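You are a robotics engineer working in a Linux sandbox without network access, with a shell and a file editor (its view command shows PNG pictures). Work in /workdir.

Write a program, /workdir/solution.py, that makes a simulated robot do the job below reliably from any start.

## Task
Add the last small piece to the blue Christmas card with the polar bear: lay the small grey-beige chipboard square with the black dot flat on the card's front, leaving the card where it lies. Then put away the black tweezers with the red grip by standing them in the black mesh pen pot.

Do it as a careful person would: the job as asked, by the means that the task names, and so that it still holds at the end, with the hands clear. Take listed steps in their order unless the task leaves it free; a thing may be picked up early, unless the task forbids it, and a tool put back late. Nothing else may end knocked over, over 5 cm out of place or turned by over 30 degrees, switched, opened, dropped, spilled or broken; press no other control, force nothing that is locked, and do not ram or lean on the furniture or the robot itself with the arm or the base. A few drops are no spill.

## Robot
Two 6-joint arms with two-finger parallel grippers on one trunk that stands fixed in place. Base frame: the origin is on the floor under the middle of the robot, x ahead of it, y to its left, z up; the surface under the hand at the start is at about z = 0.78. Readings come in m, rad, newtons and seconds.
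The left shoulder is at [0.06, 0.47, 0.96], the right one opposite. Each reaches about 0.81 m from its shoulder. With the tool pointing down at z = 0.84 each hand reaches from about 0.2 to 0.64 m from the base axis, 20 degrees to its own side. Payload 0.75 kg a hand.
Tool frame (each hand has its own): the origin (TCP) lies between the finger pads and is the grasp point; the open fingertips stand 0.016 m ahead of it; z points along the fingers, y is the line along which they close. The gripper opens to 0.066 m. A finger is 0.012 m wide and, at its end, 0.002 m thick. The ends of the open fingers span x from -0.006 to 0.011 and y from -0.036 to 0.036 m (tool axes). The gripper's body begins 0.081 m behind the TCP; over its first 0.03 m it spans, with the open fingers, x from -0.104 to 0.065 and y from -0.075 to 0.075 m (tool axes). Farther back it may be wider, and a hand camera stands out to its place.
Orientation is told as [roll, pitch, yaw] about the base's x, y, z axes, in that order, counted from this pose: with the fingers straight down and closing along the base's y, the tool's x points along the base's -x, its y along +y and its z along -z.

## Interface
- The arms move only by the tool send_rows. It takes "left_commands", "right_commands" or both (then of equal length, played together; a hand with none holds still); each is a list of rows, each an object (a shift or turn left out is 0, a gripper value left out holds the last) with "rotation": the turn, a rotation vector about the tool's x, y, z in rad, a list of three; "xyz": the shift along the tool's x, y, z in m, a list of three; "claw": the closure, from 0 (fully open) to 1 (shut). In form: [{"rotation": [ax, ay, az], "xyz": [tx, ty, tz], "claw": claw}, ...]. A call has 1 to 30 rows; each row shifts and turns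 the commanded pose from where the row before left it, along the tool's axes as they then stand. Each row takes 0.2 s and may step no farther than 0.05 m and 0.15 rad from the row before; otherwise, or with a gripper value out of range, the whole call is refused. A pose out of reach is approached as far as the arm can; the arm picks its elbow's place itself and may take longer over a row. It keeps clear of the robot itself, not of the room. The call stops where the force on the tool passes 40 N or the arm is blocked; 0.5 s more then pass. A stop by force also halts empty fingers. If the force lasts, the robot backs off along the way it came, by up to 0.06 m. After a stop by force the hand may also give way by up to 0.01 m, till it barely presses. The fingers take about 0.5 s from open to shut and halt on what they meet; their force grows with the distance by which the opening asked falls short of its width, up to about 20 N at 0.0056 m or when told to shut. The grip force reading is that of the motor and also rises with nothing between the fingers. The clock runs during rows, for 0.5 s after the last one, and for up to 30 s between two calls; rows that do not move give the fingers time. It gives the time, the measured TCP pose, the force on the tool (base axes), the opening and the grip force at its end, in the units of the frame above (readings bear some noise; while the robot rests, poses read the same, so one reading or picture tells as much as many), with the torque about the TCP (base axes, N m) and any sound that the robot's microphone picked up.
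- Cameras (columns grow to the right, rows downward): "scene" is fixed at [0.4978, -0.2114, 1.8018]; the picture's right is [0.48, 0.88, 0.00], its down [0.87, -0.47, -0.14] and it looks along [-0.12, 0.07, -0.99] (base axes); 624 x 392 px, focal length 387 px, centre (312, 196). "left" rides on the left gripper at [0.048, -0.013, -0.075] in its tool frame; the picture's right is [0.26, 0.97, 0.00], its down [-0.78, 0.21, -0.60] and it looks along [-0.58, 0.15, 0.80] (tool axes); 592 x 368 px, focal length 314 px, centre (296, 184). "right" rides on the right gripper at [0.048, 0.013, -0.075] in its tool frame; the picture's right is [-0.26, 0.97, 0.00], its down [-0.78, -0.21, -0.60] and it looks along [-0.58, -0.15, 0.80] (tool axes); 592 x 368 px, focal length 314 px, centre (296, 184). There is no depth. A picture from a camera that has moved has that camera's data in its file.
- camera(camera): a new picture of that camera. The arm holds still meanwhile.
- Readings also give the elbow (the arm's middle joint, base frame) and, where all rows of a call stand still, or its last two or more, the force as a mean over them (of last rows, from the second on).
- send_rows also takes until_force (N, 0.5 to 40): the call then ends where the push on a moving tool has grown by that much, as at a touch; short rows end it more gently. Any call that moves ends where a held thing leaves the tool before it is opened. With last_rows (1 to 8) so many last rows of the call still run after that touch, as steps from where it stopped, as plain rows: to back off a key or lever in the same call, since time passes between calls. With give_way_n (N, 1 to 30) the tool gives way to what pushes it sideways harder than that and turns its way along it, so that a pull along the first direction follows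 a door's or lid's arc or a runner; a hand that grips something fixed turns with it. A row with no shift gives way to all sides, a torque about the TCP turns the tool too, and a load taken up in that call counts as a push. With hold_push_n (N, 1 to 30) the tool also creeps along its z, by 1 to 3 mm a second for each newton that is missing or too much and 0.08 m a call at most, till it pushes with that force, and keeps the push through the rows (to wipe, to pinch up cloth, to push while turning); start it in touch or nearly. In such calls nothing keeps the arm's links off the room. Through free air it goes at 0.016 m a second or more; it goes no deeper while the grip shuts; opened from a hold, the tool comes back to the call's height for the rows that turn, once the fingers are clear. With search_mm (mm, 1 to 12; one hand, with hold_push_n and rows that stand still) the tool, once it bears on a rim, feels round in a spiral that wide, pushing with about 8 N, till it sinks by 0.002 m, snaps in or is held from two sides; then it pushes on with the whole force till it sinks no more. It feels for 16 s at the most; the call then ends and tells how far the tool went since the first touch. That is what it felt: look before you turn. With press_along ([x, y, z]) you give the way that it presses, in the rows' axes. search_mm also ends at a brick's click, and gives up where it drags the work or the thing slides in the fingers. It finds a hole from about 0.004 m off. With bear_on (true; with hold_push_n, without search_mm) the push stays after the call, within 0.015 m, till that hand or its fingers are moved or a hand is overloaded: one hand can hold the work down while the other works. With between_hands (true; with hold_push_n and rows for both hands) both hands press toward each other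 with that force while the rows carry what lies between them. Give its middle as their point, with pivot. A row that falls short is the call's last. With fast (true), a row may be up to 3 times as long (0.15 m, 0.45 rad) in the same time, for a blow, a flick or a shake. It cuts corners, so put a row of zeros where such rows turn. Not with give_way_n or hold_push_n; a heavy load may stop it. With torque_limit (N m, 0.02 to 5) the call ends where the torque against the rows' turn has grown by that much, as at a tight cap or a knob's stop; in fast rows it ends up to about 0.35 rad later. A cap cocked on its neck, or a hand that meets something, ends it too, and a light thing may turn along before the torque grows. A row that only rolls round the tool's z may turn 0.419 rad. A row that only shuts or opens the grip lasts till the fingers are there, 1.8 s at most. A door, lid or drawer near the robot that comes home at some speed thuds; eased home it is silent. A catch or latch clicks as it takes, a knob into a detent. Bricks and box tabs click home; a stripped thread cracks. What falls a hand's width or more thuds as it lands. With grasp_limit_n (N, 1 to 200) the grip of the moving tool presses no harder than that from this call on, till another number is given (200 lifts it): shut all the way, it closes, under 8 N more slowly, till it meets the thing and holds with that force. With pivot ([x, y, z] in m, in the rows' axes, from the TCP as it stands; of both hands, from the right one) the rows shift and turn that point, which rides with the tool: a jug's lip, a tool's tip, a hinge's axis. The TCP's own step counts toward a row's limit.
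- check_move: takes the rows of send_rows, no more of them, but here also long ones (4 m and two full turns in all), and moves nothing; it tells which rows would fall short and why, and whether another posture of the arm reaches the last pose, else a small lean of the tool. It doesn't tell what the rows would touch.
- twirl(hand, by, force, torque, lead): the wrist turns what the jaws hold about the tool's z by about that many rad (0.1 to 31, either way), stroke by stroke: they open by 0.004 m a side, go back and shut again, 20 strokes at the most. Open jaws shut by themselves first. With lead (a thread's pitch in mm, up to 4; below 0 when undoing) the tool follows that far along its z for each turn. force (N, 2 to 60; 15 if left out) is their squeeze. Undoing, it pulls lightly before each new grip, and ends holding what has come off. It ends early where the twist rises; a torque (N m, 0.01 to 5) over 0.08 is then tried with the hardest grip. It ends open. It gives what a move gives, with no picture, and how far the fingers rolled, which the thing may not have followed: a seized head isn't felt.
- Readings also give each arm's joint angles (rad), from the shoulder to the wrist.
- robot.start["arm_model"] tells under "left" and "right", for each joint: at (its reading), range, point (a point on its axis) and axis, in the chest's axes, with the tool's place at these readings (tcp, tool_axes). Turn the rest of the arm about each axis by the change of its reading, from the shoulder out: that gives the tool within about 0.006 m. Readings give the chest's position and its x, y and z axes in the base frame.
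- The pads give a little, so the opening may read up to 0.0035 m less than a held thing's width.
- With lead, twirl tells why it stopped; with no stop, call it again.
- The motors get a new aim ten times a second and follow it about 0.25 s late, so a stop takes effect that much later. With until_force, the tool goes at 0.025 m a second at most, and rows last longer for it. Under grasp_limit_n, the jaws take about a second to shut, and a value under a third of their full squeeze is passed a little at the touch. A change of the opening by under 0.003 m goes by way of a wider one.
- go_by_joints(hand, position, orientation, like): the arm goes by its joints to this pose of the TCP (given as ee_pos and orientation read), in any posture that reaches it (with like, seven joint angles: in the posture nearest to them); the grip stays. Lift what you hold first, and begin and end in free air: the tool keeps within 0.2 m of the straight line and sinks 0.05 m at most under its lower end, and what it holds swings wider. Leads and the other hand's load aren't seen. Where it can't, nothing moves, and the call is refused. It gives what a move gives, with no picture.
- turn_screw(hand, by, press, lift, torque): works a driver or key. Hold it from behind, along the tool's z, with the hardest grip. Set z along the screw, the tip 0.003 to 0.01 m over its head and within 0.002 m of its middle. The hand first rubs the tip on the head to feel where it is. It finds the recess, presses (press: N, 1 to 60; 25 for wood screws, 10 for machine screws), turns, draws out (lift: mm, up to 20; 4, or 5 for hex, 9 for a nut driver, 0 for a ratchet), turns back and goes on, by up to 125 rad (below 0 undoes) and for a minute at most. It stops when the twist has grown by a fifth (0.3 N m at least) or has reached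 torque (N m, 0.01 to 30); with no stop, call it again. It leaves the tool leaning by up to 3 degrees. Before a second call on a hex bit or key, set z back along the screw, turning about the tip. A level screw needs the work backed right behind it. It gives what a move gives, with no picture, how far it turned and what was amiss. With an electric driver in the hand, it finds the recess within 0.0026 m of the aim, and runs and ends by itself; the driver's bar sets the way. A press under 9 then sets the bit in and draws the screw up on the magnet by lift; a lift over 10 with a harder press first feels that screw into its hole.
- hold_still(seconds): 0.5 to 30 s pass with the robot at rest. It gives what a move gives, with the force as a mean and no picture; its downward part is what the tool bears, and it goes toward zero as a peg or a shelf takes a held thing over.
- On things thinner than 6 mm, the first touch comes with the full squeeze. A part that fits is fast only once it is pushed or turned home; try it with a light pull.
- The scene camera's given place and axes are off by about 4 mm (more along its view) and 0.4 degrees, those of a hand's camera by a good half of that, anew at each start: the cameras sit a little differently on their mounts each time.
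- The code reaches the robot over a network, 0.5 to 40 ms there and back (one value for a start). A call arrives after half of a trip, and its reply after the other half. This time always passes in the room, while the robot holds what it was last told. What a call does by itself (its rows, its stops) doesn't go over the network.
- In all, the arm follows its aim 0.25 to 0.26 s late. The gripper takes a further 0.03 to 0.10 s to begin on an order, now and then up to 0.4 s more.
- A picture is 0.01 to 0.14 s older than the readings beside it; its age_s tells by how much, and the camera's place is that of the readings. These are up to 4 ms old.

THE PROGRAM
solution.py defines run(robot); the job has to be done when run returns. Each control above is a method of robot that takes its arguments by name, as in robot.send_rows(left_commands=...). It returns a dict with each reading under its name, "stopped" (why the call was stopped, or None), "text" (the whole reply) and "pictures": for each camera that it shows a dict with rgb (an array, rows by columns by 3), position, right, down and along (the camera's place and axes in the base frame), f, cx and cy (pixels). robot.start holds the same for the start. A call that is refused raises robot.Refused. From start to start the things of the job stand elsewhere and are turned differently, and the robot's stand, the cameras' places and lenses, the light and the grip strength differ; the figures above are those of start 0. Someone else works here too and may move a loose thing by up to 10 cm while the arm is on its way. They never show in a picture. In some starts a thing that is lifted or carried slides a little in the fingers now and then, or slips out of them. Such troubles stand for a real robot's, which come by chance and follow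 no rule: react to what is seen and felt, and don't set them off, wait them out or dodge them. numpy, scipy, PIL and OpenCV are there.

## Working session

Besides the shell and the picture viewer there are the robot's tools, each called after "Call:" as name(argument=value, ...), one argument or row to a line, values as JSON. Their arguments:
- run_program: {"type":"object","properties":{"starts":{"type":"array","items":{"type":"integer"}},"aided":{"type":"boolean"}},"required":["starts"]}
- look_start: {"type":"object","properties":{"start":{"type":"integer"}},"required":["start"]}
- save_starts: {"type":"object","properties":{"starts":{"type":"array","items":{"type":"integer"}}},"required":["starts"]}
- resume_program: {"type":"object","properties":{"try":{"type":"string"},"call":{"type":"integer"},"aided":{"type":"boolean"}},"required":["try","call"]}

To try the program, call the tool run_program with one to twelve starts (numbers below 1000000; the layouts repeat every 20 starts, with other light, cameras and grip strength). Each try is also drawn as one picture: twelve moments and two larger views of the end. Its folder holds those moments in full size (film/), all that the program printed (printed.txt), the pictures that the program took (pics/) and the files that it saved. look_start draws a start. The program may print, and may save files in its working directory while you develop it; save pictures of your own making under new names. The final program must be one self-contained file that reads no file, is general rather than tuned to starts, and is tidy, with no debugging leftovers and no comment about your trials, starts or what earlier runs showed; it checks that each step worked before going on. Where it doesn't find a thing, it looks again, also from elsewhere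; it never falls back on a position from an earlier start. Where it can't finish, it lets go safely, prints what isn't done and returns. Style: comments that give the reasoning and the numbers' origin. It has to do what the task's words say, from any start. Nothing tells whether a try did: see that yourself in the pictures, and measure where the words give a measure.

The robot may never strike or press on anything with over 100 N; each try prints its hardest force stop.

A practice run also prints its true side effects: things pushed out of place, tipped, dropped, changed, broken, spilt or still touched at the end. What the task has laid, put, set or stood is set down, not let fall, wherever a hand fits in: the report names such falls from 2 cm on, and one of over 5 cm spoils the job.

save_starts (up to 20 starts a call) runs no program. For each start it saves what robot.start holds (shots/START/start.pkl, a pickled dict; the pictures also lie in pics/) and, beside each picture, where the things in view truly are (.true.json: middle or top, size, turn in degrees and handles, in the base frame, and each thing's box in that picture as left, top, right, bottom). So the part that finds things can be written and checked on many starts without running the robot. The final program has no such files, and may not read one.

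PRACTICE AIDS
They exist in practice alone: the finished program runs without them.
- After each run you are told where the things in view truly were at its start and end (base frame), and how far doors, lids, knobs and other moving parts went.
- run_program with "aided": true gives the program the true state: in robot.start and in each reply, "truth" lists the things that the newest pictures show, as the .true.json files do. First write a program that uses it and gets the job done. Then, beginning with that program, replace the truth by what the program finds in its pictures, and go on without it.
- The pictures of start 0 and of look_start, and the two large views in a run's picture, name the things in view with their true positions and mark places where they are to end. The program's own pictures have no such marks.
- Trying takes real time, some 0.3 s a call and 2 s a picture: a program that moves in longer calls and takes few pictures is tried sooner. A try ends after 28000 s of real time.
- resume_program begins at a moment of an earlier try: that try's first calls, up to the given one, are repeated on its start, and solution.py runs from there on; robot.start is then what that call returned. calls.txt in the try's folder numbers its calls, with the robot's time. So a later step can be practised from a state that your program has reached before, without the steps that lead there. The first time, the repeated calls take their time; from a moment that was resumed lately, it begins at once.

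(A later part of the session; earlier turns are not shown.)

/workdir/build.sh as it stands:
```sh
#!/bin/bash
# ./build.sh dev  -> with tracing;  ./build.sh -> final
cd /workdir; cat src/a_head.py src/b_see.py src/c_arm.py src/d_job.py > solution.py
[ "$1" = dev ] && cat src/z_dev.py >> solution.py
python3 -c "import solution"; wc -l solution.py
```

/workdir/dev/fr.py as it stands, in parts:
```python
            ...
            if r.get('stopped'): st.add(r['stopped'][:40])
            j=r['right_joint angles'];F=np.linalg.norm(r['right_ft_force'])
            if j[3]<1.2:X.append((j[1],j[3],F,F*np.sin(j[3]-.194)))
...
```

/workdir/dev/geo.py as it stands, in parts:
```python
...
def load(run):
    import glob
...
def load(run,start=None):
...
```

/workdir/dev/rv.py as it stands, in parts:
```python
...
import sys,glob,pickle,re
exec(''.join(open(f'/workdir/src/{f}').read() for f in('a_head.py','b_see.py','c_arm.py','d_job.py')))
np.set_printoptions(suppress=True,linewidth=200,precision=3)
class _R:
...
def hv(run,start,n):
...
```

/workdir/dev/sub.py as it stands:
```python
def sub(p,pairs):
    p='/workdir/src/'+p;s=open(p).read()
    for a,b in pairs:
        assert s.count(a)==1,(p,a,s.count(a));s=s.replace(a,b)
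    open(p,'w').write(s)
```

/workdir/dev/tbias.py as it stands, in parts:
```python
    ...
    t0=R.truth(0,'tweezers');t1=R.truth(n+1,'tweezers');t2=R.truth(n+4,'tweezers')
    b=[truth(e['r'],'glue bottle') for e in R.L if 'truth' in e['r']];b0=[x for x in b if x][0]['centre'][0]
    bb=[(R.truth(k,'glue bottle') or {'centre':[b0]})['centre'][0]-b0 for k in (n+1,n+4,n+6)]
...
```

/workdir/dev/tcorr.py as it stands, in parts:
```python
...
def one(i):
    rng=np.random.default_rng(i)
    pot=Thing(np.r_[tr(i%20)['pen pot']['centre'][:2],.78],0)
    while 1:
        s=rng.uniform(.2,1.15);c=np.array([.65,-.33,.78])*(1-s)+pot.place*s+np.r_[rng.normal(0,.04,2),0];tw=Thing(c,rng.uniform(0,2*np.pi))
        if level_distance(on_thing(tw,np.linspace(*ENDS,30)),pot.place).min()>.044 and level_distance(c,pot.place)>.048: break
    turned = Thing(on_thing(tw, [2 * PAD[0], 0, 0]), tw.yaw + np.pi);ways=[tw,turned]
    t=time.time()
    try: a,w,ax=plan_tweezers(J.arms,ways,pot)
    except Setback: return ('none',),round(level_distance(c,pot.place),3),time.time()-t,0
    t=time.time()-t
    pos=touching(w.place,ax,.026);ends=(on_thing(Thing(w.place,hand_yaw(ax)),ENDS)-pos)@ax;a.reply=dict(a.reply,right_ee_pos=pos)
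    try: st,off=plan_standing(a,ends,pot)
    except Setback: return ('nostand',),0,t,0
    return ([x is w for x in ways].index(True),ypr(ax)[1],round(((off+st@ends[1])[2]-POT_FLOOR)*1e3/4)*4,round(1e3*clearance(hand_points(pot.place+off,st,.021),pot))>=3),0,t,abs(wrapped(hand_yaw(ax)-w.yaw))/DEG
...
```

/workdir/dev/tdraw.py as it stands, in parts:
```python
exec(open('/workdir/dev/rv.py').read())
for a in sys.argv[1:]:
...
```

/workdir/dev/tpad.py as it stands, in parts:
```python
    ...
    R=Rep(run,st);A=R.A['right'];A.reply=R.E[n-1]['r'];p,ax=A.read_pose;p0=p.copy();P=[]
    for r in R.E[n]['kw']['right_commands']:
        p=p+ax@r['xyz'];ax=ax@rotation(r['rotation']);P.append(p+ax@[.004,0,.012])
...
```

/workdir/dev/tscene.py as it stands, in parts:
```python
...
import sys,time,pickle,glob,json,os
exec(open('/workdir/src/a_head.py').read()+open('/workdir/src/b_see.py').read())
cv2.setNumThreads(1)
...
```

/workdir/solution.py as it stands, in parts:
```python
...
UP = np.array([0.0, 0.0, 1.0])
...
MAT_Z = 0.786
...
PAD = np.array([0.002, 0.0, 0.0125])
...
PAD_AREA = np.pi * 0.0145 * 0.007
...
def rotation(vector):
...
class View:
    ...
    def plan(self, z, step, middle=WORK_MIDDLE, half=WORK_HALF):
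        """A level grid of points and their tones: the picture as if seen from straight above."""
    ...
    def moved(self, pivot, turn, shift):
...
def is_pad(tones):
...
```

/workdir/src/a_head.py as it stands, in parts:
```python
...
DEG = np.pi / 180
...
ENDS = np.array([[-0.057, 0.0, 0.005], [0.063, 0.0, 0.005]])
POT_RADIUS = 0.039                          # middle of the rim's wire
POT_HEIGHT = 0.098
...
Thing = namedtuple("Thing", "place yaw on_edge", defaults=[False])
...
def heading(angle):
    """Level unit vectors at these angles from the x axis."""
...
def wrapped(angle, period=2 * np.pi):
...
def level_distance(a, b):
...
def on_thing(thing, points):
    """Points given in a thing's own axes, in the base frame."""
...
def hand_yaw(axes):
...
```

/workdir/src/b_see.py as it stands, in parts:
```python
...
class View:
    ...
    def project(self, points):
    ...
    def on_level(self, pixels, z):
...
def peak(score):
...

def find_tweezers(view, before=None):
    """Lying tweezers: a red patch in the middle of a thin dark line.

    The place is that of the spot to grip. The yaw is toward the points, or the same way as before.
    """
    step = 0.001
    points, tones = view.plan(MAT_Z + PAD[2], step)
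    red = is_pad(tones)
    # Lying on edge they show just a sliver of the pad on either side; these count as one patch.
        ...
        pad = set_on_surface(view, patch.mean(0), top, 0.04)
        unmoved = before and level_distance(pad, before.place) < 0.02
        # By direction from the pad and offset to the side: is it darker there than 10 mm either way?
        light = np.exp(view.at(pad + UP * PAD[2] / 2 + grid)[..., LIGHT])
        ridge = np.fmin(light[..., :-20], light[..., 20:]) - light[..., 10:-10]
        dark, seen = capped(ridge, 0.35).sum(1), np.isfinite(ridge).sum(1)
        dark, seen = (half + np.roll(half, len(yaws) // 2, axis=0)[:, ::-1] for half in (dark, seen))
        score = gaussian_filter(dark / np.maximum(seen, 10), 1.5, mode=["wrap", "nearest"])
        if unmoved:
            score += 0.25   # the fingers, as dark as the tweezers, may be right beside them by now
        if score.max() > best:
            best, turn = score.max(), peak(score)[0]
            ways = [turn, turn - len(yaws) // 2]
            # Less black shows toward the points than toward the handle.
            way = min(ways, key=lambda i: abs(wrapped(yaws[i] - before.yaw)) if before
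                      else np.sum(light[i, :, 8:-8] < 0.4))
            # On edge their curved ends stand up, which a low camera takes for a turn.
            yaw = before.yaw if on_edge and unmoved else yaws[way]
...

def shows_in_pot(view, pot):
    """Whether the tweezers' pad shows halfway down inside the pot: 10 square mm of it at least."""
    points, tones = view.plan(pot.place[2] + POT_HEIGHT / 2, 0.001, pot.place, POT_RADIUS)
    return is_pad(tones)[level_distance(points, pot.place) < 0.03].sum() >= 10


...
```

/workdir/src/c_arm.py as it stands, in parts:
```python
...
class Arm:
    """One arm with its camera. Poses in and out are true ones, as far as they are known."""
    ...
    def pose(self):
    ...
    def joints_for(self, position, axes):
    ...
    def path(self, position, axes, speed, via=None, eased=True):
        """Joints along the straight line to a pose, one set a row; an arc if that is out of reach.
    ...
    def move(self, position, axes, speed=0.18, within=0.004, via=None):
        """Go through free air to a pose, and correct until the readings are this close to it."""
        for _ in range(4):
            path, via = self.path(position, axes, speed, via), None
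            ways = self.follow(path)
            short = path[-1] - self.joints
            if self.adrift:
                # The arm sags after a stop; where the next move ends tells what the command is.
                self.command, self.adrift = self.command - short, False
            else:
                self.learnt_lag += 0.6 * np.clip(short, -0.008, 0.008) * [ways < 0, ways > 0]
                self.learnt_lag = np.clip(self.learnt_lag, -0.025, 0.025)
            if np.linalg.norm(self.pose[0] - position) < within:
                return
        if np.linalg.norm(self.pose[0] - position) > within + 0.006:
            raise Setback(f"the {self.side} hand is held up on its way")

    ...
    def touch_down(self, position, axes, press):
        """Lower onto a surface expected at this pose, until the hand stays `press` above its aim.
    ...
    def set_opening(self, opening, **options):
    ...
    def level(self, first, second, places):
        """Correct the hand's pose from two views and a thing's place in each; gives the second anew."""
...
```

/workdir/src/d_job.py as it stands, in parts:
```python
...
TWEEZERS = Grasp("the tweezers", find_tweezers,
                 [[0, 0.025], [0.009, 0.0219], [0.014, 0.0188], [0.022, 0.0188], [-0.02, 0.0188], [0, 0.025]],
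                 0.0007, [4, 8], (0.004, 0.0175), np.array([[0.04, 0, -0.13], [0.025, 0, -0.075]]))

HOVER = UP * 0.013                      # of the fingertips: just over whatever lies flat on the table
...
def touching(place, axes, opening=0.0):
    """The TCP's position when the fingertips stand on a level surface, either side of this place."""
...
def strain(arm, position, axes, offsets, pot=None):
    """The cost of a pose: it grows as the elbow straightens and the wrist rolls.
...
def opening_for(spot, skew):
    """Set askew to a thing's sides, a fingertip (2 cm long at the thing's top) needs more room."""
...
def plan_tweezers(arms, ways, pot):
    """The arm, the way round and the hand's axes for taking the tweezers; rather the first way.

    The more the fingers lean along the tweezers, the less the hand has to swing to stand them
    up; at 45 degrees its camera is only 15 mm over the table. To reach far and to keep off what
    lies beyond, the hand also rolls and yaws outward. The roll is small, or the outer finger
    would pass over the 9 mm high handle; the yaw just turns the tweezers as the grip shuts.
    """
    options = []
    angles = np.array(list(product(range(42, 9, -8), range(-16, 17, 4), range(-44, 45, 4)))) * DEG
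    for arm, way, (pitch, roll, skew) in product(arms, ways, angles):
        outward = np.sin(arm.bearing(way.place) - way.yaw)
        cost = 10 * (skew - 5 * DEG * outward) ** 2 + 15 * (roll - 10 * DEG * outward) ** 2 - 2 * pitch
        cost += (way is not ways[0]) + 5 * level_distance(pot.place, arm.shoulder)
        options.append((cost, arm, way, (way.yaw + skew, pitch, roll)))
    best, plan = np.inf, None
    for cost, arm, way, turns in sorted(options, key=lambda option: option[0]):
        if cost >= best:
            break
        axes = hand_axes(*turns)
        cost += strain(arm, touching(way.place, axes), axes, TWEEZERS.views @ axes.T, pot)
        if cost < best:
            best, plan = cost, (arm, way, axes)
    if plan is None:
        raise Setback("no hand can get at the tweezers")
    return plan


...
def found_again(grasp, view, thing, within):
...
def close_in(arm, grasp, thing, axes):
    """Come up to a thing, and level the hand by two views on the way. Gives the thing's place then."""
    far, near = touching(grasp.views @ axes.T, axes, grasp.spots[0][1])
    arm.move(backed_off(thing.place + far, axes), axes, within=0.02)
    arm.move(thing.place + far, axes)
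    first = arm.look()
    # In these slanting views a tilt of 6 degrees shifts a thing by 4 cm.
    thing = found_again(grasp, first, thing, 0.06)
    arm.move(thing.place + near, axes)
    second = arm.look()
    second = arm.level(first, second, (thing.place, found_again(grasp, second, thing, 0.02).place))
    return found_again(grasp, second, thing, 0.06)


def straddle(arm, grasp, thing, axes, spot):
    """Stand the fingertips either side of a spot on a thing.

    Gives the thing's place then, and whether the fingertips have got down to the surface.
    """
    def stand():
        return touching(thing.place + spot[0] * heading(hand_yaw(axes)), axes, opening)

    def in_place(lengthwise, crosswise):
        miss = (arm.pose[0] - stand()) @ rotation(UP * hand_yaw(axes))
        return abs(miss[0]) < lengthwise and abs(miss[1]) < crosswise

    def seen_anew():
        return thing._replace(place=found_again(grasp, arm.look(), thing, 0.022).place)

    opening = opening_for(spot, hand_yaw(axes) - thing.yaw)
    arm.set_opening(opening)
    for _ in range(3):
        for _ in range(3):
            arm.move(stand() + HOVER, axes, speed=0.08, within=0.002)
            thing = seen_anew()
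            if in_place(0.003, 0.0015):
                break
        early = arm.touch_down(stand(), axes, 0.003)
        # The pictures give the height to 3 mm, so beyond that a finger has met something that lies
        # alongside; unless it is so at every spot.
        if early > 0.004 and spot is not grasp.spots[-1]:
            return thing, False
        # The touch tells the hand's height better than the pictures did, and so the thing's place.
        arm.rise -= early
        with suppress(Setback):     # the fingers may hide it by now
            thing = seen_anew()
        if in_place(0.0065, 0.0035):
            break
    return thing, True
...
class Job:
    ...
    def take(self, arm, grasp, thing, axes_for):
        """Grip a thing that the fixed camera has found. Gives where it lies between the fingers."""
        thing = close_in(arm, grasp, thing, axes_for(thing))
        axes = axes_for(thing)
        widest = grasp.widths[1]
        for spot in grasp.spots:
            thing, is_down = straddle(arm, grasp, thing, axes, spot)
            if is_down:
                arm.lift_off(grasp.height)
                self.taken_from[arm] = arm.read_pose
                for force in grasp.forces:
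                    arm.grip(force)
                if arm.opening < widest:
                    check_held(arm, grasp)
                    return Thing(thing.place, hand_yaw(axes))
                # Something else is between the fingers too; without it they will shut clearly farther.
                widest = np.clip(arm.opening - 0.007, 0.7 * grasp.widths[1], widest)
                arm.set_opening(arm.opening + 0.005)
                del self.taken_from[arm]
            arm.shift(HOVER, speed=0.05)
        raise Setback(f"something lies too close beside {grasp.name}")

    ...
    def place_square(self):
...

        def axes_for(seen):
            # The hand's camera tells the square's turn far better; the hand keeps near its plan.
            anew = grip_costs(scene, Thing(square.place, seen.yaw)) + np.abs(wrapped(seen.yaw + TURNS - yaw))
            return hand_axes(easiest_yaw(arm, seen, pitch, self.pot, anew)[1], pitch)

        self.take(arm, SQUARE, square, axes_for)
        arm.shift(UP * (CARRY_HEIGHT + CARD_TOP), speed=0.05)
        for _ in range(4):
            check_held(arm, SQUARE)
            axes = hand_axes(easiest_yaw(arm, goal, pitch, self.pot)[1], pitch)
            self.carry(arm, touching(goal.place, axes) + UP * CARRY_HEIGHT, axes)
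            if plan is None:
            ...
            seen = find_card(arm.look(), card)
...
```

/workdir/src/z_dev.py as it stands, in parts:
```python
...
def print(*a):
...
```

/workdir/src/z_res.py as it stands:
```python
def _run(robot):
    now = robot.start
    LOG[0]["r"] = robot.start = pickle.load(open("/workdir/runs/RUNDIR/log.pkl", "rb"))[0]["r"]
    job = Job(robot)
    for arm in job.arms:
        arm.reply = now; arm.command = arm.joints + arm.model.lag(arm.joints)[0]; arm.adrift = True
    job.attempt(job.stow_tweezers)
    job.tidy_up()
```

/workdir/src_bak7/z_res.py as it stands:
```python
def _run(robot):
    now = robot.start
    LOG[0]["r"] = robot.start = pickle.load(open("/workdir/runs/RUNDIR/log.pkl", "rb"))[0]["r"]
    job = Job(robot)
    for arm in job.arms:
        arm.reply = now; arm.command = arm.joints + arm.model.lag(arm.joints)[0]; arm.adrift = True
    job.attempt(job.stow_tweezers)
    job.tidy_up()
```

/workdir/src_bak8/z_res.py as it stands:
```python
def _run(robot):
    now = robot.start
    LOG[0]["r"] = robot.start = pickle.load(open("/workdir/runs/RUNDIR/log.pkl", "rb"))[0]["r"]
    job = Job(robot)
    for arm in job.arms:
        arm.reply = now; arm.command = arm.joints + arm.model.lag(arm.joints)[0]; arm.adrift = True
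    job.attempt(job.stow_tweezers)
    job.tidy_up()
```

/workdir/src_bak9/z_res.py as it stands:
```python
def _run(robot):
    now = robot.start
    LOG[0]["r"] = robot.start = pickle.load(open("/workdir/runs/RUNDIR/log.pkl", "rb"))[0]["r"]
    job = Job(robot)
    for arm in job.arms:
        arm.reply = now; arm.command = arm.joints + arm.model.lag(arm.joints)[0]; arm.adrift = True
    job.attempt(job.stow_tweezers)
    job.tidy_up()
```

```bash
cd /workdir; python3 dev/rimstat.py 48; cat > /tmp/e.py <<'E'
import sys;sys.path.insert(0,'/workdir/dev')
from sub import sub
sub('d_job.py',[
('''                 [[0, 0.025], [0.009, 0.0219], [0.014, 0.0188], [0.022, 0.0188], [-0.02, 0.0188], [0, 0.025]],
''','''                 [[0, 0.025], [0.009, 0.0219], [0.014, 0.0188], [0.022, 0.0188], [-0.02, 0.0188],
                  [TAIL_X, 0.0188], [0, 0.025]],
'''),
('''    angles = np.array(list(product(range(42, 9, -8), range(-16, 17, 4), range(-44, 45, 4)))) * DEG
    for arm, way, (pitch, roll, skew) in product(arms, ways, angles):
''','''    angles = np.array(list(product([47, 42, 34, 26, 18, 10], range(-16, 17, 4), range(-44, 45, 4)))) * DEG
    for arm, way, (pitch, roll, skew) in product(arms, ways, angles):
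'''),
('''        cost += (way is not ways[0]) + 5 * level_distance(pot.place, arm.shoulder)
        options.append((cost, arm, way, (way.yaw + skew, pitch, roll)))
''','''        cost += (way is not ways[0]) + 5 * level_distance(pot.place, arm.shoulder) + 5 * (pitch > 45 * DEG)
        options += [(cost + 3 * bool(x), arm, way, x, (way.yaw + skew, pitch, roll)) for x in (0, TAIL_X)]
'''),
("    for cost, arm, way, turns in sorted","    for cost, arm, way, x, turns in sorted"),
("strain(arm, touching(way.place, axes), axes, TWEEZERS.views @ axes.T, pot)","strain(arm, touching(on_thing(way, [x, 0, 0]), axes), axes, TWEEZERS.views @ axes.T, pot)"),
('''def straddle(arm, grasp, thing, axes, spot):''','''def stand_at(spot, thing, axes):
    """The TCP's position with the fingertips on the surface, either side of a spot on a thing."""
    skew = wrapped(hand_yaw(axes) - thing.yaw, 90 * DEG)
    return touching(thing.place + spot[0] * heading(hand_yaw(axes) - skew), axes, opening_for(spot, skew))


def straddle(arm, grasp, thing, axes, spot, is_last):'''),
('''    def stand():
        return touching(thing.place + spot[0] * heading(hand_yaw(axes)), axes, opening)

''',''),
("(arm.pose[0] - stand())","(arm.pose[0] - stand_at(spot, thing, axes))"),
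('''    opening = opening_for(spot, hand_yaw(axes) - thing.yaw)
    arm.set_opening(opening)
''','''    arm.set_opening(opening_for(spot, hand_yaw(axes) - thing.yaw))
'''),
("arm.move(stand() + HOVER","arm.move(stand_at(spot, thing, axes) + HOVER"),
("arm.touch_down(stand(), axes","arm.touch_down(stand_at(spot, thing, axes), axes"),
("and spot is not grasp.spots[-1]:","and not is_last:"),
('''        for spot in grasp.spots:
            thing, is_down = straddle(arm, grasp, thing, axes, spot)
''','''        spots = [spot for spot in grasp.spots if strain(arm, stand_at(spot, thing, axes), axes, HOVER) < np.inf]
        for spot in spots:
            thing, is_down = straddle(arm, grasp, thing, axes, spot, spot is spots[-1])
'''),
])
sub('a_head.py',[("POT_RADIUS = 0.039 ","TAIL_X = -0.048                             # the flat end of the handle, 10 mm wide\nPOT_RADIUS = 0.039 ")])
E
python3 /tmp/e.py; grep -n -B3 "no hand" runs/048_start174/trace.txt | head -3;  grep -n -A12 "same place" runs/048_start174/trace.txt | cut -c1-150;  grep -n -A8 "same place" runs/046_start170/trace.txt | cut -c1-150; cat > /tmp/r.py <<'E'
exec(open('/workdir/dev/rv.py').read())
import time
L=pickle.load(open('/workdir/runs/046_start166/log.pkl','rb'))
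r=_R();r.start=L[0]['r'];A=[Arm(r,'left'),Arm(r,'right')]
pot=Thing(np.array([.40,-.35,.78]),0.)
for x,y,yaw in ((.688,-.195,76),(.70,-.19,76),(.688,-.145,76),(.70,-.14,76),(.687,-.125,80),(.697,-.109,82),(.70,-.08,82),(.706,-.065,82),(.706,-.054,82)):
    t=time.time();th=Thing(np.array([x,y,.786]),yaw*DEG)
    try:
        a,w,ax=plan_tweezers(A,[th,th._replace(yaw=th.yaw+np.pi)],pot)
        e=Rotation.from_matrix(ax@np.diag([-1.,1,-1])).as_euler('ZXY')/DEG
        print(x,y,round(level_distance(th.place,a.shoulder),3),a.side,'skew,roll,pitch',e-[yaw,0,0],[(s[0],round(a.joints_for(stand_at(s,w,ax),ax)[2],2)) for s in TWEEZERS.spots if strain(a,stand_at(s,w,ax),ax,HOVER)<9],round(time.time()-t,1))
    except Setback as e: print(x,y,e,round(time.time()-t,1))
E
python3 /tmp/r.py | sed 's/np.float64//g'
```

```text
048_start166 [57, 59, 65] scene [21. -1.] first [0. 3. 2.] z 778.0 776.0
048_start171 [55, 57, 63] scene [ 0. -4.] first [0. 3. 4.] z 786.0 782.0
048_start172 [63, 65, 71] scene [ 1. -7.] first [1. 0. 2.] z 780.0 778.0
048_start173 [52, 54, 60] scene [2. 8.] first [ 1. -2.  2.] z 782.0 780.0
048_start175 [68, 70, 76] scene [10.  1.] first [-2. -5.  2.] z 782.0 780.0
048_start176 [67, 69, 75] scene [  3. -10.] first [0. 1. 2.] z 782.0 780.0
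048_start177 [63, 65, 71] scene [-16.  -7.] first [0. 0. 0.] z 784.0 784.0
048_start178 [58, 60, 66] scene [-11.   4.] first [ 1. -2.  0.] z 780.0 780.0
048_start179 [60, 62, 68] scene [7. 1.] first [-1. -6.  0.] z 778.0 778.0
048_start180 [62, 64, 70] scene [ -6. -19.] first [1. 2. 4.] z 784.0 780.0
048_start181 [64, 66, 72] scene [-3. -3.] first [5. 0. 0.] z 774.0 774.0
66-    find_square [386.1  16.  786. ] y97.1
67-    find_card [372.  20. 780.] y184.0
68-    find_tweezers [697.3 -99.1 786. ] y82.0
60:Setback: the hand does not see the tweezers at the same place as before
61-#45(1) t81.8 r move to [ 0.6244 -0.2885  0.93  ] err [ 0.5  2.3 -1.5] deg [0.1 0.4 0.1] F [21.5, 3.7, -4.1] w28.1/0.0  
62-#46(1) t86.7 r move to [ 0.2499 -0.52    1.1   ] err [-0.8 -0.7 -0.3] deg [ 0.1 -0.3 -0.1] F [3.3, -1.2, -7.3] w28.1/0.0  
63-#47(1) t87.9 r set_opening  w65.9/0.1  
64-    find_pot [ 368. -376.  780.] y0.0
65-    shows_in_pot False
66-    find_square [386.1  16.  786. ] y97.1
67-    find_card [372.  20. 780.] y184.0
68-    find_tweezers [697.3 -99.1 786. ] y82.0
69-Setback: no hand can get at the tweezers
70-    find_pot [ 368. -376.  780.] y0.0
71-    shows_in_pot False
72-    find_square [386.1  15.9 786. ] y97.2
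60:Setback: the hand does not see the tweezers at the same place as before
61-#44(1) t81.4 r move to [ 0.6143 -0.212   0.93  ] err [ 1.3  1.9 -0.8] deg [ 0.4 -0.1  0.3] F [21.5, 7.7, -4.0] w28.1/0.0  
62-#45(1) t86.6 r move to [ 0.2499 -0.5202  1.1   ] err [-1.9 -0.8 -0.1] deg [ 0.1 -0.1 -0.2] F [0.7, 0.9, -9.5] w28.1/0.0  
63-#46(1) t87.7 r set_opening  w65.9/0.1  
64-    find_pot [ 428. -344.  780.] y0.0
65-    shows_in_pot False
66-    find_square [390.   86.8 780. ] y131.9
67-    find_card [376.  84. 780.] y216.0
68-    find_tweezers [705.1 -51.2 786. ] y82.0
0.688 -0.195 0.686 right skew,roll,pitch [ -8.  -8. -42.] [(0, (0.82)), (0.009, (0.77)), (0.014, (0.74)), (0.022, (0.69)), (-0.02, (0.92)), (-0.048, (1.03)), (0, (0.82))] 0.1
0.7 -0.19 0.699 right skew,roll,pitch [ -8. -12. -42.] [(0, (0.78)), (0.009, (0.73)), (0.014, (0.69)), (-0.02, (0.89)), (-0.048, (1.0)), (0, (0.78))] 0.1
0.688 -0.145 0.707 right skew,roll,pitch [ -8. -12. -42.] [(0, (0.74)), (0.009, (0.68)), (-0.02, (0.87)), (-0.048, (1.0)), (0, (0.74))] 0.1
0.7 -0.14 0.72 right skew,roll,pitch [ -8. -16. -42.] [(0, (0.68)), (-0.02, (0.82)), (-0.048, (0.97)), (0, (0.68))] 0.1
0.687 -0.125 0.716 right skew,roll,pitch [ -8. -16. -42.] [(0, (0.7)), (-0.02, (0.82)), (-0.048, (0.96)), (0, (0.7))] 0.1
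0.697 -0.109 0.732 right skew,roll,pitch [-28. -16. -42.] [(0, (0.69)), (-0.02, (0.83)), (-0.048, (0.97)), (0, (0.69))] 0.2
0.7 -0.08 0.749 right skew,roll,pitch [-16. -16. -42.] [(-0.048, (0.73))] 0.6
0.706 -0.065 0.762 right skew,roll,pitch [-28. -16. -42.] [(-0.048, (0.68))] 1.1
0.706 -0.054 0.768 right skew,roll,pitch [-24. -16. -47.] [(-0.048, (0.72))] 3.5
```

```bash
cd /workdir; cat > res.sh <<'E'
#!/bin/bash
# res.sh RUNDIR [step]
cd /workdir; ./build.sh dev >/dev/null; sed -e s/RUNDIR/$1/ -e s/stow_tweezers/${2:-stow_tweezers}/ src/z_res.py >> solution.py
E
chmod +x res.sh; ./res.sh 046_start170
```

```text
(no output)
```

Call:
resume_program(
  try="046_start170",
  call=46,
  aided=true,
)

```text
start 170: the program ran to its end; ended at 332 s after 78 calls; force stops 0; side effects: none; picture: runs/049_start170/film.png
truly, at the start (base frame, m): chipboard square middle [0.378, 0.258, 0.781], turned 107.0 degrees; tweezers middle [0.688, -0.139, 0.791], turned -99.0 degrees; pen pot middle [0.428, -0.351, 0.829], turned -8.0 degrees; ribbon bow middle [0.331, 0.124, 0.783], turned to -4.5 degrees (shut -9.0, open 60.0); ribbon bow middle [0.357, 0.107, 0.786], turned to -0.0 degrees (shut -4.0, open 60.0); card front middle [0.373, 0.081, 0.782], turned to -0.0 degrees (shut 0.0, open 172.0); feathery paper snowflake middle [0.637, -0.132, 0.786], turned -72.0 degrees; pick cap middle [0.641, -0.18, 0.791], turned 69.0 degrees; pointed paper snowflake middle [0.608, -0.28, 0.786], turned -82.0 degrees; wax pick middle [0.587, 0.063, 0.79], turned 99.0 degrees; pointed paper snowflake middle [0.661, -0.178, 0.786], turned -70.0 degrees
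truly, at the end (base frame, m): chipboard square middle [0.391, 0.079, 0.785], turned 128.0 degrees; tweezers middle [0.706, -0.049, 0.79], turned -94.0 degrees; pen pot middle [0.428, -0.351, 0.829], turned -8.0 degrees; card offcut middle [0.525, 0.668, 0.784], turned -91.0 degrees
truly, parts that move: ribbon bow turns from -9 (shut) to 60 (open) degrees: -4.5 at the start, -4.5 to -4.1 on the way, -4.1 at the end; ribbon bow turns from -4 (shut) to 60 (open) degrees: -0 at the start, -0.1 to -0 on the way, -0.1 at the end; card front turns from 0 (shut) to 172 (open) degrees: -0 at the start, -0 to -0 on the way, -0 at the end; tweezer grip turns from 0 (shut) to 4 (open) degrees: -0 at the start, -0 to -0 on the way, -0 at the end; sequin box lid turns from 0 (shut) to 150 (open) degrees: -0 at the start, -0 to -0 on the way, -0 at the end; ribbon bow turns from -9 (shut) to 60 (open) degrees: -4.5 at the start, -4.5 to -4.5 on the way, -4.5 at the end; ribbon bow turns from -4 (shut) to 60 (open) degrees: -0.1 at the start, -0.1 to -0.1 on the way, -0.1 at the end
Setback: the hand does not see the tweezers at the same place as before
Setback: no hand can get at the tweezers
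Setback: no hand can get at the tweezers
Setback: no hand can get at the tweezers
Setback: the hand does not see the tweezers at the same place as before
Setback: the hand does not see the tweezers at the same place as before
Setback: the hand does not see the tweezers at the same place as before
Setback: the hand does not see the tweezers at the same place as before
```

```bash
cd /workdir; grep -v "find_pot\|shows_in\|find_square\|find_card\|0.2499" runs/049_start170/trace.txt | cut -c1-150 | head -48; python3 dev/pics.py 3 0.85 - 49:170:3,5,9,11 >/dev/null
```

```text
chipboar[0.391, 0.079, 0.785] y128.0 t0 tweezers[0.706, -0.049, 0.79] y-94.0 t0 pen pot[0.428, -0.351, 0.829] y-8.0 t0
    find_tweezers [705.  -51.2 786. ] y82.0
#2(1) t100.9 r move to [ 0.5653 -0.2001  0.93  ] err [ 5.4 -2.1  4.9] deg [-0.7 -0.8  0.1] F [-14.5, -6.9, 1.2] w65.9/0.0  
#3(1) t102.8 r move to [ 0.6192 -0.1489  0.8655] err [-1.6  0.2 -0.5] deg [-0.1 -0.2 -0.2] F [-15.7, -7.6, 3.9] w65.9/0.1  
#4(1) t102.8 r look  w65.9/0.1  card fro[0.373, 0.081, 0.782] yNone tNone
    find_tweezers [678.8 -60.8 786. ] y86.0
#5(1) t104.3 r move to [ 0.6259 -0.1195  0.84  ] err [-0.5 -0.2 -0.2] deg [ 0.2 -0.1 -0.3] F [-16.0, -8.6, 6.1] w65.9/0.0  
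#6(1) t104.3 r look  w65.9/0.0  
    find_tweezers [676.5 -62.6 786. ] y88.0
#6(0) t104.3 r level twist [ 2.5 -0.4 -2.9] rise 7.1 w65.9/0.0  
    find_tweezers None
Setback: the hand does not see the tweezers at the same place as before
#7(1) t107.8 r move to [ 0.5485 -0.1885  0.93  ] err [-1.6  0.3  0.8] deg [ 0.  -0.2  0.1] F [14.9, 8.0, -5.6] w65.9/0.0  
    find_tweezers [705.1 -51.  786. ] y82.0
#10(1) t126.2 r move to [ 0.5653 -0.1999  0.93  ] err [ 0.9 -0.3  3.2] deg [ 0.1  0.1 -0. ] F [-13.9, -7.4, 1.2] w65.9/0.0  
#11(1) t128.2 r move to [ 0.6192 -0.1487  0.8655] err [ 0.1 -0.4 -1.3] deg [ 0.1 -0.2  0.2] F [-15.7, -8.0, 5.6] w65.9/0.1  
#12(1) t128.2 r look  w65.9/0.1  
    find_tweezers [678.8 -61.2 786. ] y86.0
#13(1) t129.9 r move to [ 0.6259 -0.12    0.84  ] err [-0.2 -0.6  0.8] deg [-0.  -0.1  0.2] F [-16.2, -9.1, 6.0] w65.9/0.0  
#14(1) t129.9 r look  w65.9/0.0  
    find_tweezers [677.2 -62.3 786. ] y88.0
#14(0) t129.9 r level twist [ 2.4 -0.1 -2.8] rise 5.6 w65.9/0.0  
    find_tweezers [700.9 -41.1 786. ] y80.0
Setback: no hand can get at the tweezers
#15(1) t134.7 r move to [ 0.5497 -0.1897  0.93  ] err [-1.2  1.8 -2.1] deg [-0.4 -0.   0.6] F [14.6, 7.2, -6.7] w65.9/0.1  
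    find_tweezers [705.  -51.3 786. ] y82.0
#18(1) t153.5 r move to [ 0.5653 -0.2002  0.93  ] err [-1.8  0.9 -0.6] deg [-0.1  0.2 -0.1] F [-14.0, -6.4, 1.8] w65.9/0.0  
#19(1) t155.5 r move to [ 0.6191 -0.1489  0.8655] err [-0.8  0.1  0.6] deg [ 0.3 -0.  -0.4] F [-15.5, -7.4, 5.2] w65.9/0.1  
#20(1) t155.5 r look  w65.9/0.1  
    find_tweezers [679.8 -60.3 786. ] y86.0
#21(1) t157.2 r move to [ 0.6268 -0.1191  0.84  ] err [ 0.3 -0.8  0. ] deg [ 0.2  0.2 -0.1] F [-17.1, -7.9, 6.6] w65.9/0.1  
#22(1) t157.2 r look  w65.9/0.1  
    find_tweezers [676.2 -64.  786. ] y88.0
#22(0) t157.2 r level twist [ 2.2 -0.  -3.2] rise 7.2 w65.9/0.1  
    find_tweezers [702.8 -40.8 786. ] y82.0
Setback: no hand can get at the tweezers
#23(1) t162.1 r move to [ 0.5523 -0.1872  0.93  ] err [-1.6  2.1 -4.9] deg [-0.6  0.1  0.3] F [16.1, 7.4, -6.3] w65.9/0.1  
    find_tweezers [705.  -51.2 786. ] y82.0
#26(1) t181.4 r move to [ 0.5653 -0.2001  0.93  ] err [-0.4 -0.4 -2. ] deg [ 0.   0.5 -0.2] F [-15.1, -7.6, 2.4] w65.9/0.1  
#27(1) t183.3 r move to [ 0.6191 -0.1489  0.8655] err [-0.1 -0.3 -2.3] deg [ 0.2  0.1 -0.3] F [-15.1, -7.9, 6.1] w65.9/0.1  
#28(1) t183.3 r look  w65.9/0.1  
    find_tweezers [678.7 -61.3 786. ] y86.0
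#29(1) t184.8 r move to [ 0.6257 -0.1201  0.84  ] err [-0.8 -0.1  0.8] deg [ 0.2  0.  -0.2] F [-17.3, -9.0, 5.8] w65.9/0.0  
#30(1) t184.8 r look  w65.9/0.0  
    find_tweezers [677.3 -62.2 786. ] y88.0
#30(0) t184.8 r level twist [ 2.3 -0.3 -3.2] rise 5.9 w65.9/0.0  
    find_tweezers [702.6 -40.8 786. ] y80.0
Setback: no hand can get at the tweezers
```

View /tmp/a.png

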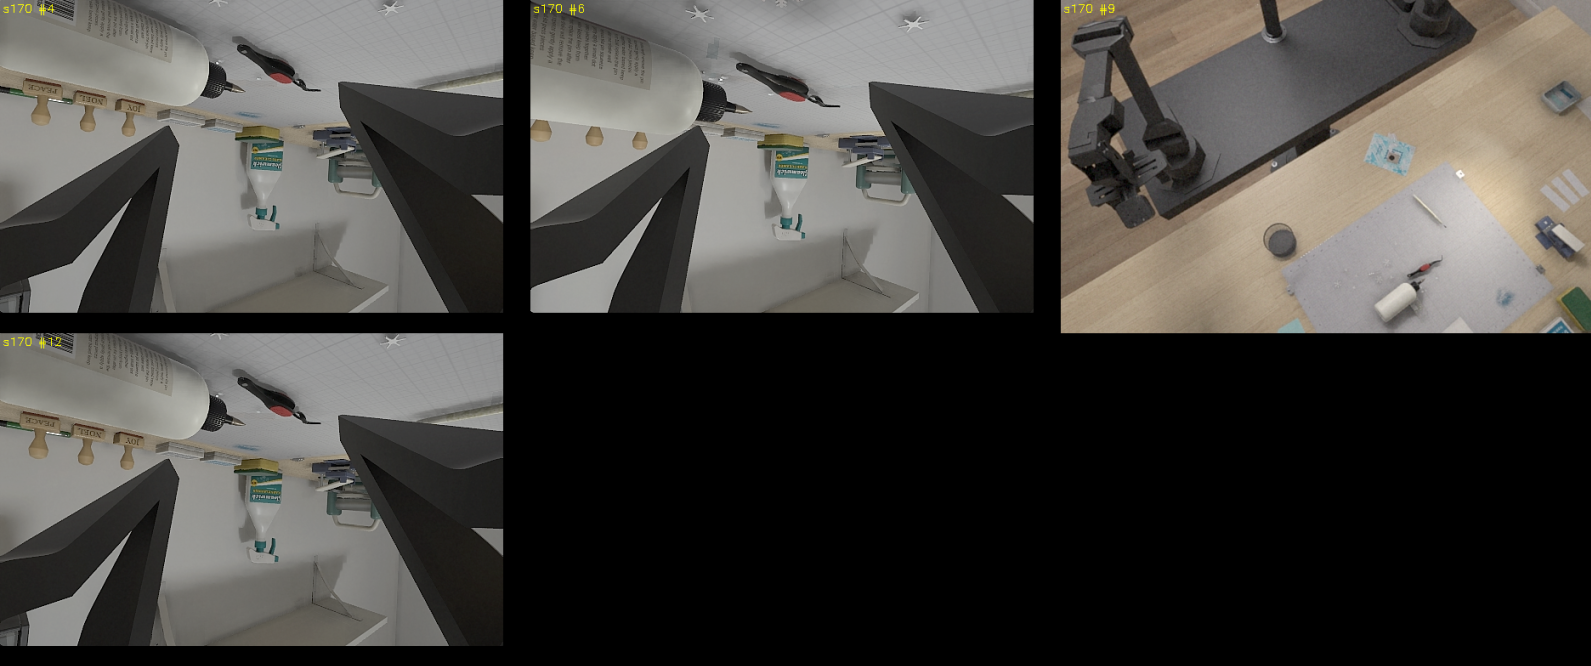

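```bash
cd /workdir; cat > /tmp/r.py <<'E'
exec(open('/workdir/dev/rv.py').read())
v=hv(49,170,6);p=v.hand[0];v=v.moved(p,rotation(np.array([2.5,-.4,-2.9])*DEG),UP*.0071)
points,tones=v.plan(MAT_Z+PAD[2],0.001);red=is_pad(tones)&(level_distance(points,[.7,-.04,0])<.06);print(red.sum()*1e-6/PAD_AREA)
E
python3 /tmp/r.py; ./res.sh 048_start174; cat >> solution.py <<'E'
TWEEZERS = TWEEZERS._replace(spots=TWEEZERS.spots[5:6])
E
sed -i 's/for x in (0, TAIL_X)\]/for x in (TAIL_X,)]/' solution.py
```

```text
1.3140082986306234
```

Call:
resume_program(
  try="048_start174",
  call=47,
  aided=true,
)

```text
start 174: the program ran to its end; ended at 197 s after 53 calls; force stops 0; side effects: none; picture: runs/050_start174/film.png
truly, at the start (base frame, m): chipboard square middle [0.381, 0.2, 0.781], turned 156.0 degrees; tweezers middle [0.688, -0.189, 0.791], turned -99.0 degrees; pen pot middle [0.363, -0.388, 0.829], turned -135.0 degrees; ribbon bow middle [0.369, 0.043, 0.786], turned to -0.0 degrees (shut -4.0, open 60.0); ribbon bow middle [0.356, 0.071, 0.783], turned to -4.5 degrees (shut -9.0, open 60.0); card front middle [0.371, 0.012, 0.782], turned to -0.0 degrees (shut 0.0, open 172.0); wax pick middle [0.587, 0.013, 0.79], turned 99.0 degrees; pointed paper snowflake middle [0.608, -0.33, 0.786], turned -82.0 degrees
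truly, at the end (base frame, m): chipboard square middle [0.386, 0.006, 0.785], turned 95.0 degrees; tweezers middle [0.362, -0.392, 0.83], turned -139.0 degrees; pen pot middle [0.363, -0.388, 0.829], turned -135.0 degrees; tweezer grip middle [0.363, -0.397, 0.837], turned to -0.0 degrees (shut 0.0, open 4.0); card offcut middle [0.525, 0.594, 0.784], turned -95.0 degrees; card offcut middle [0.525, 0.618, 0.784], turned -91.0 degrees; scrap tray middle [0.525, 0.63, 0.792], turned -90.0 degrees; card offcut middle [0.525, 0.642, 0.784], turned -87.0 degrees; card offcut middle [0.525, 0.666, 0.784], turned -83.0 degrees
truly, parts that move: ribbon bow turns from -4 (shut) to 60 (open) degrees: -0 at the start, -3.7 to -0 on the way, -3.7 at the end; ribbon bow turns from -9 (shut) to 60 (open) degrees: -4.5 at the start, -4.5 to -3.8 on the way, -3.8 at the end; card front turns from 0 (shut) to 172 (open) degrees: -0 at the start, -0 to -0 on the way, -0 at the end; tweezer grip turns from 0 (shut) to 4 (open) degrees: -0 at the start, -0 to -0 on the way, -0 at the end; sequin box lid turns from 0 (shut) to 150 (open) degrees: -0 at the start, -0 to -0 on the way, -0 at the end; ribbon bow turns from -4 (shut) to 60 (open) degrees: -4 at the start, -4 to -4 on the way, -4 at the end; ribbon bow turns from -4 (shut) to 60 (open) degrees: -4 at the start, -4 to -2.1 on the way, -4 at the end; ribbon bow turns from -9 (shut) to 60 (open) degrees: -4.1 at the start, -4.5 to -4.1 on the way, -4.5 at the end
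Setback: the right hand is held up on its way
```

```bash
cd /workdir; grep -v "find_pot\|shows_in\|find_square\|find_card\|0.2499" runs/050_start174/trace.txt | sed 's/deg \[[^]]*\]//' | cut -c1-170 | head -70
```

```text
chipboar[0.386, 0.006, 0.785] y95.0 t1 tweezers[0.697, -0.104, 0.79] y-94.0 t0 pen pot[0.363, -0.388, 0.829] y-135.0 t0
    find_tweezers [697.3 -98.9 786. ] y82.0
#2(1) t96.8 r move to [ 0.6108 -0.2498  0.93  ] err [1.1 1.2 6.2]  F [-16.6, -4.8, 1.8] w65.9/0.1  
#3(1) t98.3 r move to [ 0.6387 -0.2067  0.8756] err [-0.1 -0.4  0.5]  F [-18.8, -6.4, 3.1] w65.9/0.1  
#4(1) t98.3 r look  w65.9/0.1  card fro[0.371, 0.012, 0.782] yNone tNone
    find_tweezers [ 690.8 -117.3  786. ] y80.0
#5(1) t99.8 r move to [ 0.6547 -0.1822  0.8455] err [-0.3 -1.  -0.1]  F [-20.5, -7.4, 3.9] w65.9/0.0  
#6(1) t99.8 r look  w65.9/0.0  
    find_tweezers [ 690.5 -117.9  786. ] y80.0
#6(0) t99.8 r level twist [-0.1 -0.1 -0.6] rise 3.7 w65.9/0.0  
    find_tweezers [ 695.7 -110.7  786. ] y80.0
#7(1) t102.1 r set_opening  w21.1/0.0  
#11(4) t112.8 r move to [ 0.6825 -0.1612  0.8206] err [3.  0.  7.5]  F [21.2, 7.0, -8.5] w21.1/0.1 ! 
Setback: the right hand is held up on its way
#12(1) t116.4 r move to [ 0.634  -0.2448  0.93  ] err [ 0.1 -0.  -0.2]  F [22.8, 5.7, -4.1] w21.1/0.1  
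#14(1) t122.8 r set_opening  w65.9/0.0  
    find_tweezers [697.2 -99.  786. ] y82.0
#16(1) t131.4 r move to [ 0.6107 -0.2498  0.93  ] err [ 1.9 -0.3 -0.5]  F [-16.7, -5.0, 1.3] w65.9/0.1  
#17(1) t132.9 r move to [ 0.6387 -0.2068  0.8756] err [-0.6 -2.4 -1. ]  F [-19.0, -6.2, 3.0] w65.9/0.1  
#18(1) t132.9 r look  w65.9/0.1  
    find_tweezers [ 690.6 -117.7  786. ] y80.0
#19(1) t134.4 r move to [ 0.6544 -0.1826  0.8455] err [-1.1  1.2 -0.9]  F [-20.0, -7.5, 4.0] w65.9/0.1  
#20(1) t134.4 r look  w65.9/0.1  
    find_tweezers [ 690.5 -117.2  786. ] y80.0
#20(0) t134.4 r level twist [ 1.5  1.5 -2.5] rise 2.5 w65.9/0.1  
    find_tweezers [ 696.2 -111.1  786. ] y76.0
#21(1) t136.8 r set_opening  w21.8/0.0  
#25(4) t147.7 r move to [ 0.6807 -0.161   0.82  ] err [-0.2  0.7 -0.7]  F [14.5, 4.9, -1.4] w21.8/0.0  
#26(1) t147.7 r look  w21.8/0.0  
    find_tweezers [ 698.7 -108.6  786. ] y86.0
#28(2) t152.5 r move to [ 0.6832 -0.1585  0.82  ] err [0.5 1.  1.4]  F [22.1, 7.5, -1.3] w21.8/0.1  
#29(1) t152.5 r look  w21.8/0.1  
    find_tweezers [ 700.1 -108.9  786. ] y84.0
#31(2) t157.3 r touch_down to [ 0.6845 -0.1588  0.807 ] err [ 0.8 -0.6  1.2]  F [-4.2, -1.9, 1.8] w21.8/0.1  
#32(1) t157.3 r look  w21.8/0.1  
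    find_tweezers [ 697.8 -112.1  786. ] y84.0
#36(1) t161.4 r set_opening  w8.1/15.5  tweezers[0.704, -0.104, 0.793] y-99.0 t1
#37(1) t162.3 r set_opening  w8.1/15.3  
#37(2) t162.3 r grip  w8.1/15.3  
#38(1) t163.2 r set_opening  w8.1/14.9  
#38(1) t163.2 r grip  w8.1/14.9  
#39(1) t164.8 r move to [ 0.6881 -0.1583  0.8267] err [ 0.9 -0.2 -3.3]  F [23.4, 7.5, -8.0] w8.1/15.5  tweezers[0.705, -0.105, 0.808] y-99.0 t1
#42(1) t178.9 r move to [ 0.3661 -0.3877  1.0087] err [-0.6 -1.5  2.2]  F [8.9, 3.0, -2.0] w8.1/14.9  tweezers[0.376, -0.379, 0.955] y-144.0 t64
#43(1) t178.9 r look  w8.1/14.9  
    find_rim [ 365. -392.  780.] y0.0
#44(1) t183.6 r move to [ 0.3486 -0.4075  0.9277] err [0.3 0.2 1.8]  F [1.5, 1.3, 6.4] w8.1/15.2  tweezers[0.359, -0.397, 0.874] y-145.0 t64
#45(1) t183.6 r look  w8.1/15.2  
    find_rim [ 364. -391.  778.] y0.0
#46(1) t185.7 r move to [ 0.3476 -0.4065  0.8937] err [-1.5  0.4  0.3]  F [2.0, -0.4, 6.3] w8.1/14.7  tweezers[0.356, -0.395, 0.838] y-144.0 t65
#47(1) t187.5 r set_opening  w15.2/0.0  tweezers[0.362, -0.392, 0.83] y-139.0 t76
#48(1) t191.0 r move to [ 0.3476 -0.4065  1.0067] err [-3.  -1.2 -3. ]  F [0.7, -0.2, -8.5] w15.2/0.1  
#49(1) t192.3 r set_opening  w65.9/0.0  
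#50(1) t193.7 r move to [ 0.3766 -0.3989  1.0067] err [-1.2 -1.  -2.2]  F [-15.2, -4.1, -4.7] w65.9/0.1  
#51(1) t193.7 r look  w65.9/0.1  
    find_rim [ 365. -392.  778.] y0.0
# end 
```

```bash
cd /workdir; cat > /tmp/r.py <<'E'
exec(open('/workdir/dev/rv.py').read())
L=pickle.load(open('/workdir/runs/050_start174/log.pkl','rb'))
for e in L:
    if e.get('n',0) in (7,8,9,10,11,21,22,23,24,25,27,28): print(e['n'],e['r']['right_ee_pos'],e['r']['right_joint angles'],e['r']['right_ft_force'],len(e['kw']['right_commands']),[t['centre'] for t in e['r']['truth'] if t['name'] in('glue bottle','pick cap')])
v=hv(49,170,6);p=v.hand[0];v=v.moved(p,rotation(np.array([2.5,-.4,-2.9])*DEG),UP*.0071)
src=open('/workdir/src/b_see.py').read()
exec(src[src.index('def find_tweezers'):src.index('def shows_in_pot')].replace("        if unmoved:\n","        print(size,pad,score.max(),peak(score),seen.max())\n        if unmoved:\n"))
print(find_tweezers(v,Thing(np.array([.6788,-.0608,.786]),86*DEG)))
for n in (4,6,18,20): print(n,find_tweezers(hv(50,174,n),Thing(np.array([.6788,-.0608,.786]),86*DEG)))
E
python3 /tmp/r.py
```

```text
7 [0.6559, -0.1828, 0.8454] [0.321, 0.888, 0.0, 1.068, 0.735, 0.688, -1.447] [-15.4, -5.8, 2.8] 2 [[0.73, -0.219, 0.811]]
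8 [0.6795, -0.1603, 0.8129] [0.333, 1.105, 0.0, 0.745, 0.675, 0.796, -1.377] [-25.5, -9.4, 4.9] 23 [[0.73, -0.219, 0.811]]
9 [0.682, -0.1606, 0.8142] [0.332, 1.117, 0.0, 0.717, 0.665, 0.81, -1.363] [-8.5, -1.7, 5.4] 8 [[0.73, -0.219, 0.811]]
10 [0.6804, -0.1632, 0.81] [0.33, 1.117, 0.0, 0.73, 0.667, 0.81, -1.36] [1.3, 1.3, -2.7] 8 [[0.73, -0.219, 0.811]]
11 [0.6855, -0.1612, 0.8244] [0.33, 1.107, 0.0, 0.709, 0.665, 0.81, -1.367] [21.2, 7.0, -8.5] 4 [[0.73, -0.219, 0.811]]
21 [0.6544, -0.1804, 0.8454] [0.325, 0.885, 0.0, 1.073, 0.74, 0.684, -1.452] [-14.1, -5.6, 4.8] 2 [[0.73, -0.219, 0.811]]
22 [0.68, -0.1591, 0.8174] [0.339, 1.112, 0.0, 0.71, 0.641, 0.824, -1.292] [-7.3, -3.1, 4.7] 24 [[0.73, -0.219, 0.811]]
23 [0.6784, -0.1611, 0.812] [0.339, 1.112, 0.0, 0.724, 0.627, 0.819, -1.285] [-12.8, -3.0, -2.9] 8 [[0.73, -0.219, 0.811]]
24 [0.6832, -0.1587, 0.8224] [0.339, 1.11, 0.0, 0.696, 0.63, 0.824, -1.269] [-7.9, -1.6, -4.5] 4 [[0.73, -0.219, 0.811]]
25 [0.6805, -0.1603, 0.8168] [0.339, 1.108, 0.0, 0.719, 0.635, 0.815, -1.288] [14.5, 4.9, -1.4] 8 [[0.73, -0.219, 0.811]]
27 [0.6847, -0.1574, 0.8184] [0.342, 1.134, 0.0, 0.66, 0.613, 0.836, -1.251] [7.5, 2.2, 4.9] 10 [[0.73, -0.219, 0.811]]
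28 [0.6837, -0.1575, 0.8189] [0.342, 1.129, 0.0, 0.67, 0.616, 0.834, -1.262] [22.1, 7.5, -1.3] 8 [[0.73, -0.219, 0.811]]
1.3046001246547478 [ 0.706 -0.034  0.786] 0.3274024802562999 (np.int64(40), np.int64(4)) 22
None
0.9659058615232269 [ 0.691 -0.115  0.786] 0.8299345373978976 (np.int64(40), np.int64(4)) 22
4 Thing(place=array([ 0.691, -0.117,  0.786]), yaw=np.float64(1.3962634015954636), on_edge=False)
0.931409223611683 [ 0.691 -0.116  0.786] 0.7862524704993074 (np.int64(40), np.int64(4)) 22
6 Thing(place=array([ 0.69 , -0.118,  0.786]), yaw=np.float64(1.3962634015954636), on_edge=False)
0.9627698035312683 [ 0.691 -0.116  0.786] 0.8362437890077652 (np.int64(40), np.int64(4)) 22
18 Thing(place=array([ 0.691, -0.118,  0.786]), yaw=np.float64(1.3962634015954636), on_edge=False)
0.9408173975875586 [ 0.691 -0.115  0.786] 0.778890883046067 (np.int64(40), np.int64(4)) 22
20 Thing(place=array([ 0.691, -0.117,  0.786]), yaw=np.float64(1.3962634015954636), on_edge=False)
```

```bash
cd /workdir; cat > /tmp/e.py <<'E'
import sys;sys.path.insert(0,'/workdir/dev')
from sub import sub
sub('d_job.py',[
("[47, 42, 34, 26, 18, 10]","[50, 46, 42, 34, 26, 18, 10]"),
(" + 5 * (pitch > 45 * DEG)"," + max(pitch / DEG - 42, 0)"),
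('''    second = arm.level(first, second, (thing.place, found_again(grasp, second, thing, 0.02).place))
    return found_again(grasp, second, thing, 0.06)
''','''    place = found_again(grasp, second, thing, 0.02).place
    levelled = arm.level(first, second, (thing.place, place))
    thing = thing._replace(place=levelled.on_level(second.project(place), place[2]))
    return found_again(grasp, levelled, thing, 0.02)
'''),
])
sub('c_arm.py',[
('''        for _ in range(4):
            path, via = self.path''','''        nearest = np.inf
        for _ in range(4):
            path, via = self.path'''),
('''            if np.linalg.norm(self.pose[0] - position) < within:
                return
        if np.linalg.norm(self.pose[0] - position) > within + 0.006:
''','''            nearest = min(nearest, np.linalg.norm(self.pose[0] - position))
            if nearest < within:
                return
        if nearest > within + 0.006:
''')])
E
python3 /tmp/e.py; ./res.sh 046_start170
```

```text
(no output)
```

Call:
resume_program(
  try="046_start170",
  call=46,
  aided=true,
)

```text
start 170: the program ran to its end; ended at 368 s after 95 calls; force stops 0; side effects: none; picture: runs/051_start170/film.png
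truly, at the start (base frame, m): chipboard square middle [0.378, 0.258, 0.781], turned 107.0 degrees; tweezers middle [0.688, -0.139, 0.791], turned -99.0 degrees; pen pot middle [0.428, -0.351, 0.829], turned -8.0 degrees; ribbon bow middle [0.331, 0.124, 0.783], turned to -4.5 degrees (shut -9.0, open 60.0); ribbon bow middle [0.357, 0.107, 0.786], turned to -0.0 degrees (shut -4.0, open 60.0); card front middle [0.373, 0.081, 0.782], turned to -0.0 degrees (shut 0.0, open 172.0); feathery paper snowflake middle [0.637, -0.132, 0.786], turned -72.0 degrees; pick cap middle [0.641, -0.18, 0.791], turned 69.0 degrees; pointed paper snowflake middle [0.608, -0.28, 0.786], turned -82.0 degrees; wax pick middle [0.587, 0.063, 0.79], turned 99.0 degrees; pointed paper snowflake middle [0.661, -0.178, 0.786], turned -70.0 degrees
truly, at the end (base frame, m): chipboard square middle [0.391, 0.079, 0.785], turned 128.0 degrees; tweezers middle [0.706, -0.049, 0.79], turned -94.0 degrees; pen pot middle [0.428, -0.351, 0.829], turned -8.0 degrees; card offcut middle [0.525, 0.644, 0.784], turned -95.0 degrees; card offcut middle [0.525, 0.668, 0.784], turned -91.0 degrees
truly, parts that move: ribbon bow turns from -9 (shut) to 60 (open) degrees: -4.5 at the start, -4.5 to -4.5 on the way, -4.5 at the end; ribbon bow turns from -4 (shut) to 60 (open) degrees: -0 at the start, -0.1 to -0 on the way, -0.1 at the end; card front turns from 0 (shut) to 172 (open) degrees: -0 at the start, -0 to -0 on the way, -0 at the end; tweezer grip turns from 0 (shut) to 4 (open) degrees: -0 at the start, -0 to -0 on the way, -0 at the end; sequin box lid turns from 0 (shut) to 150 (open) degrees: -0 at the start, -0 to -0 on the way, -0 at the end; ribbon bow turns from -9 (shut) to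 60 (open) degrees: -4.5 at the start, -4.5 to -4.5 on the way, -4.5 at the end; ribbon bow turns from -4 (shut) to 60 (open) degrees: -0.1 at the start, -0.1 to -0.1 on the way, -0.1 at the end
Setback: no hand can get at the tweezers
Setback: the hand does not see the tweezers at the same place as before
Setback: no hand can get at the tweezers
Setback: the hand does not see the tweezers at the same place as before
Setback: the hand does not see the tweezers at the same place as before
Setback: no hand can get at the tweezers
Setback: no hand can get at the tweezers
Setback: two pictures of the table do not agree
```

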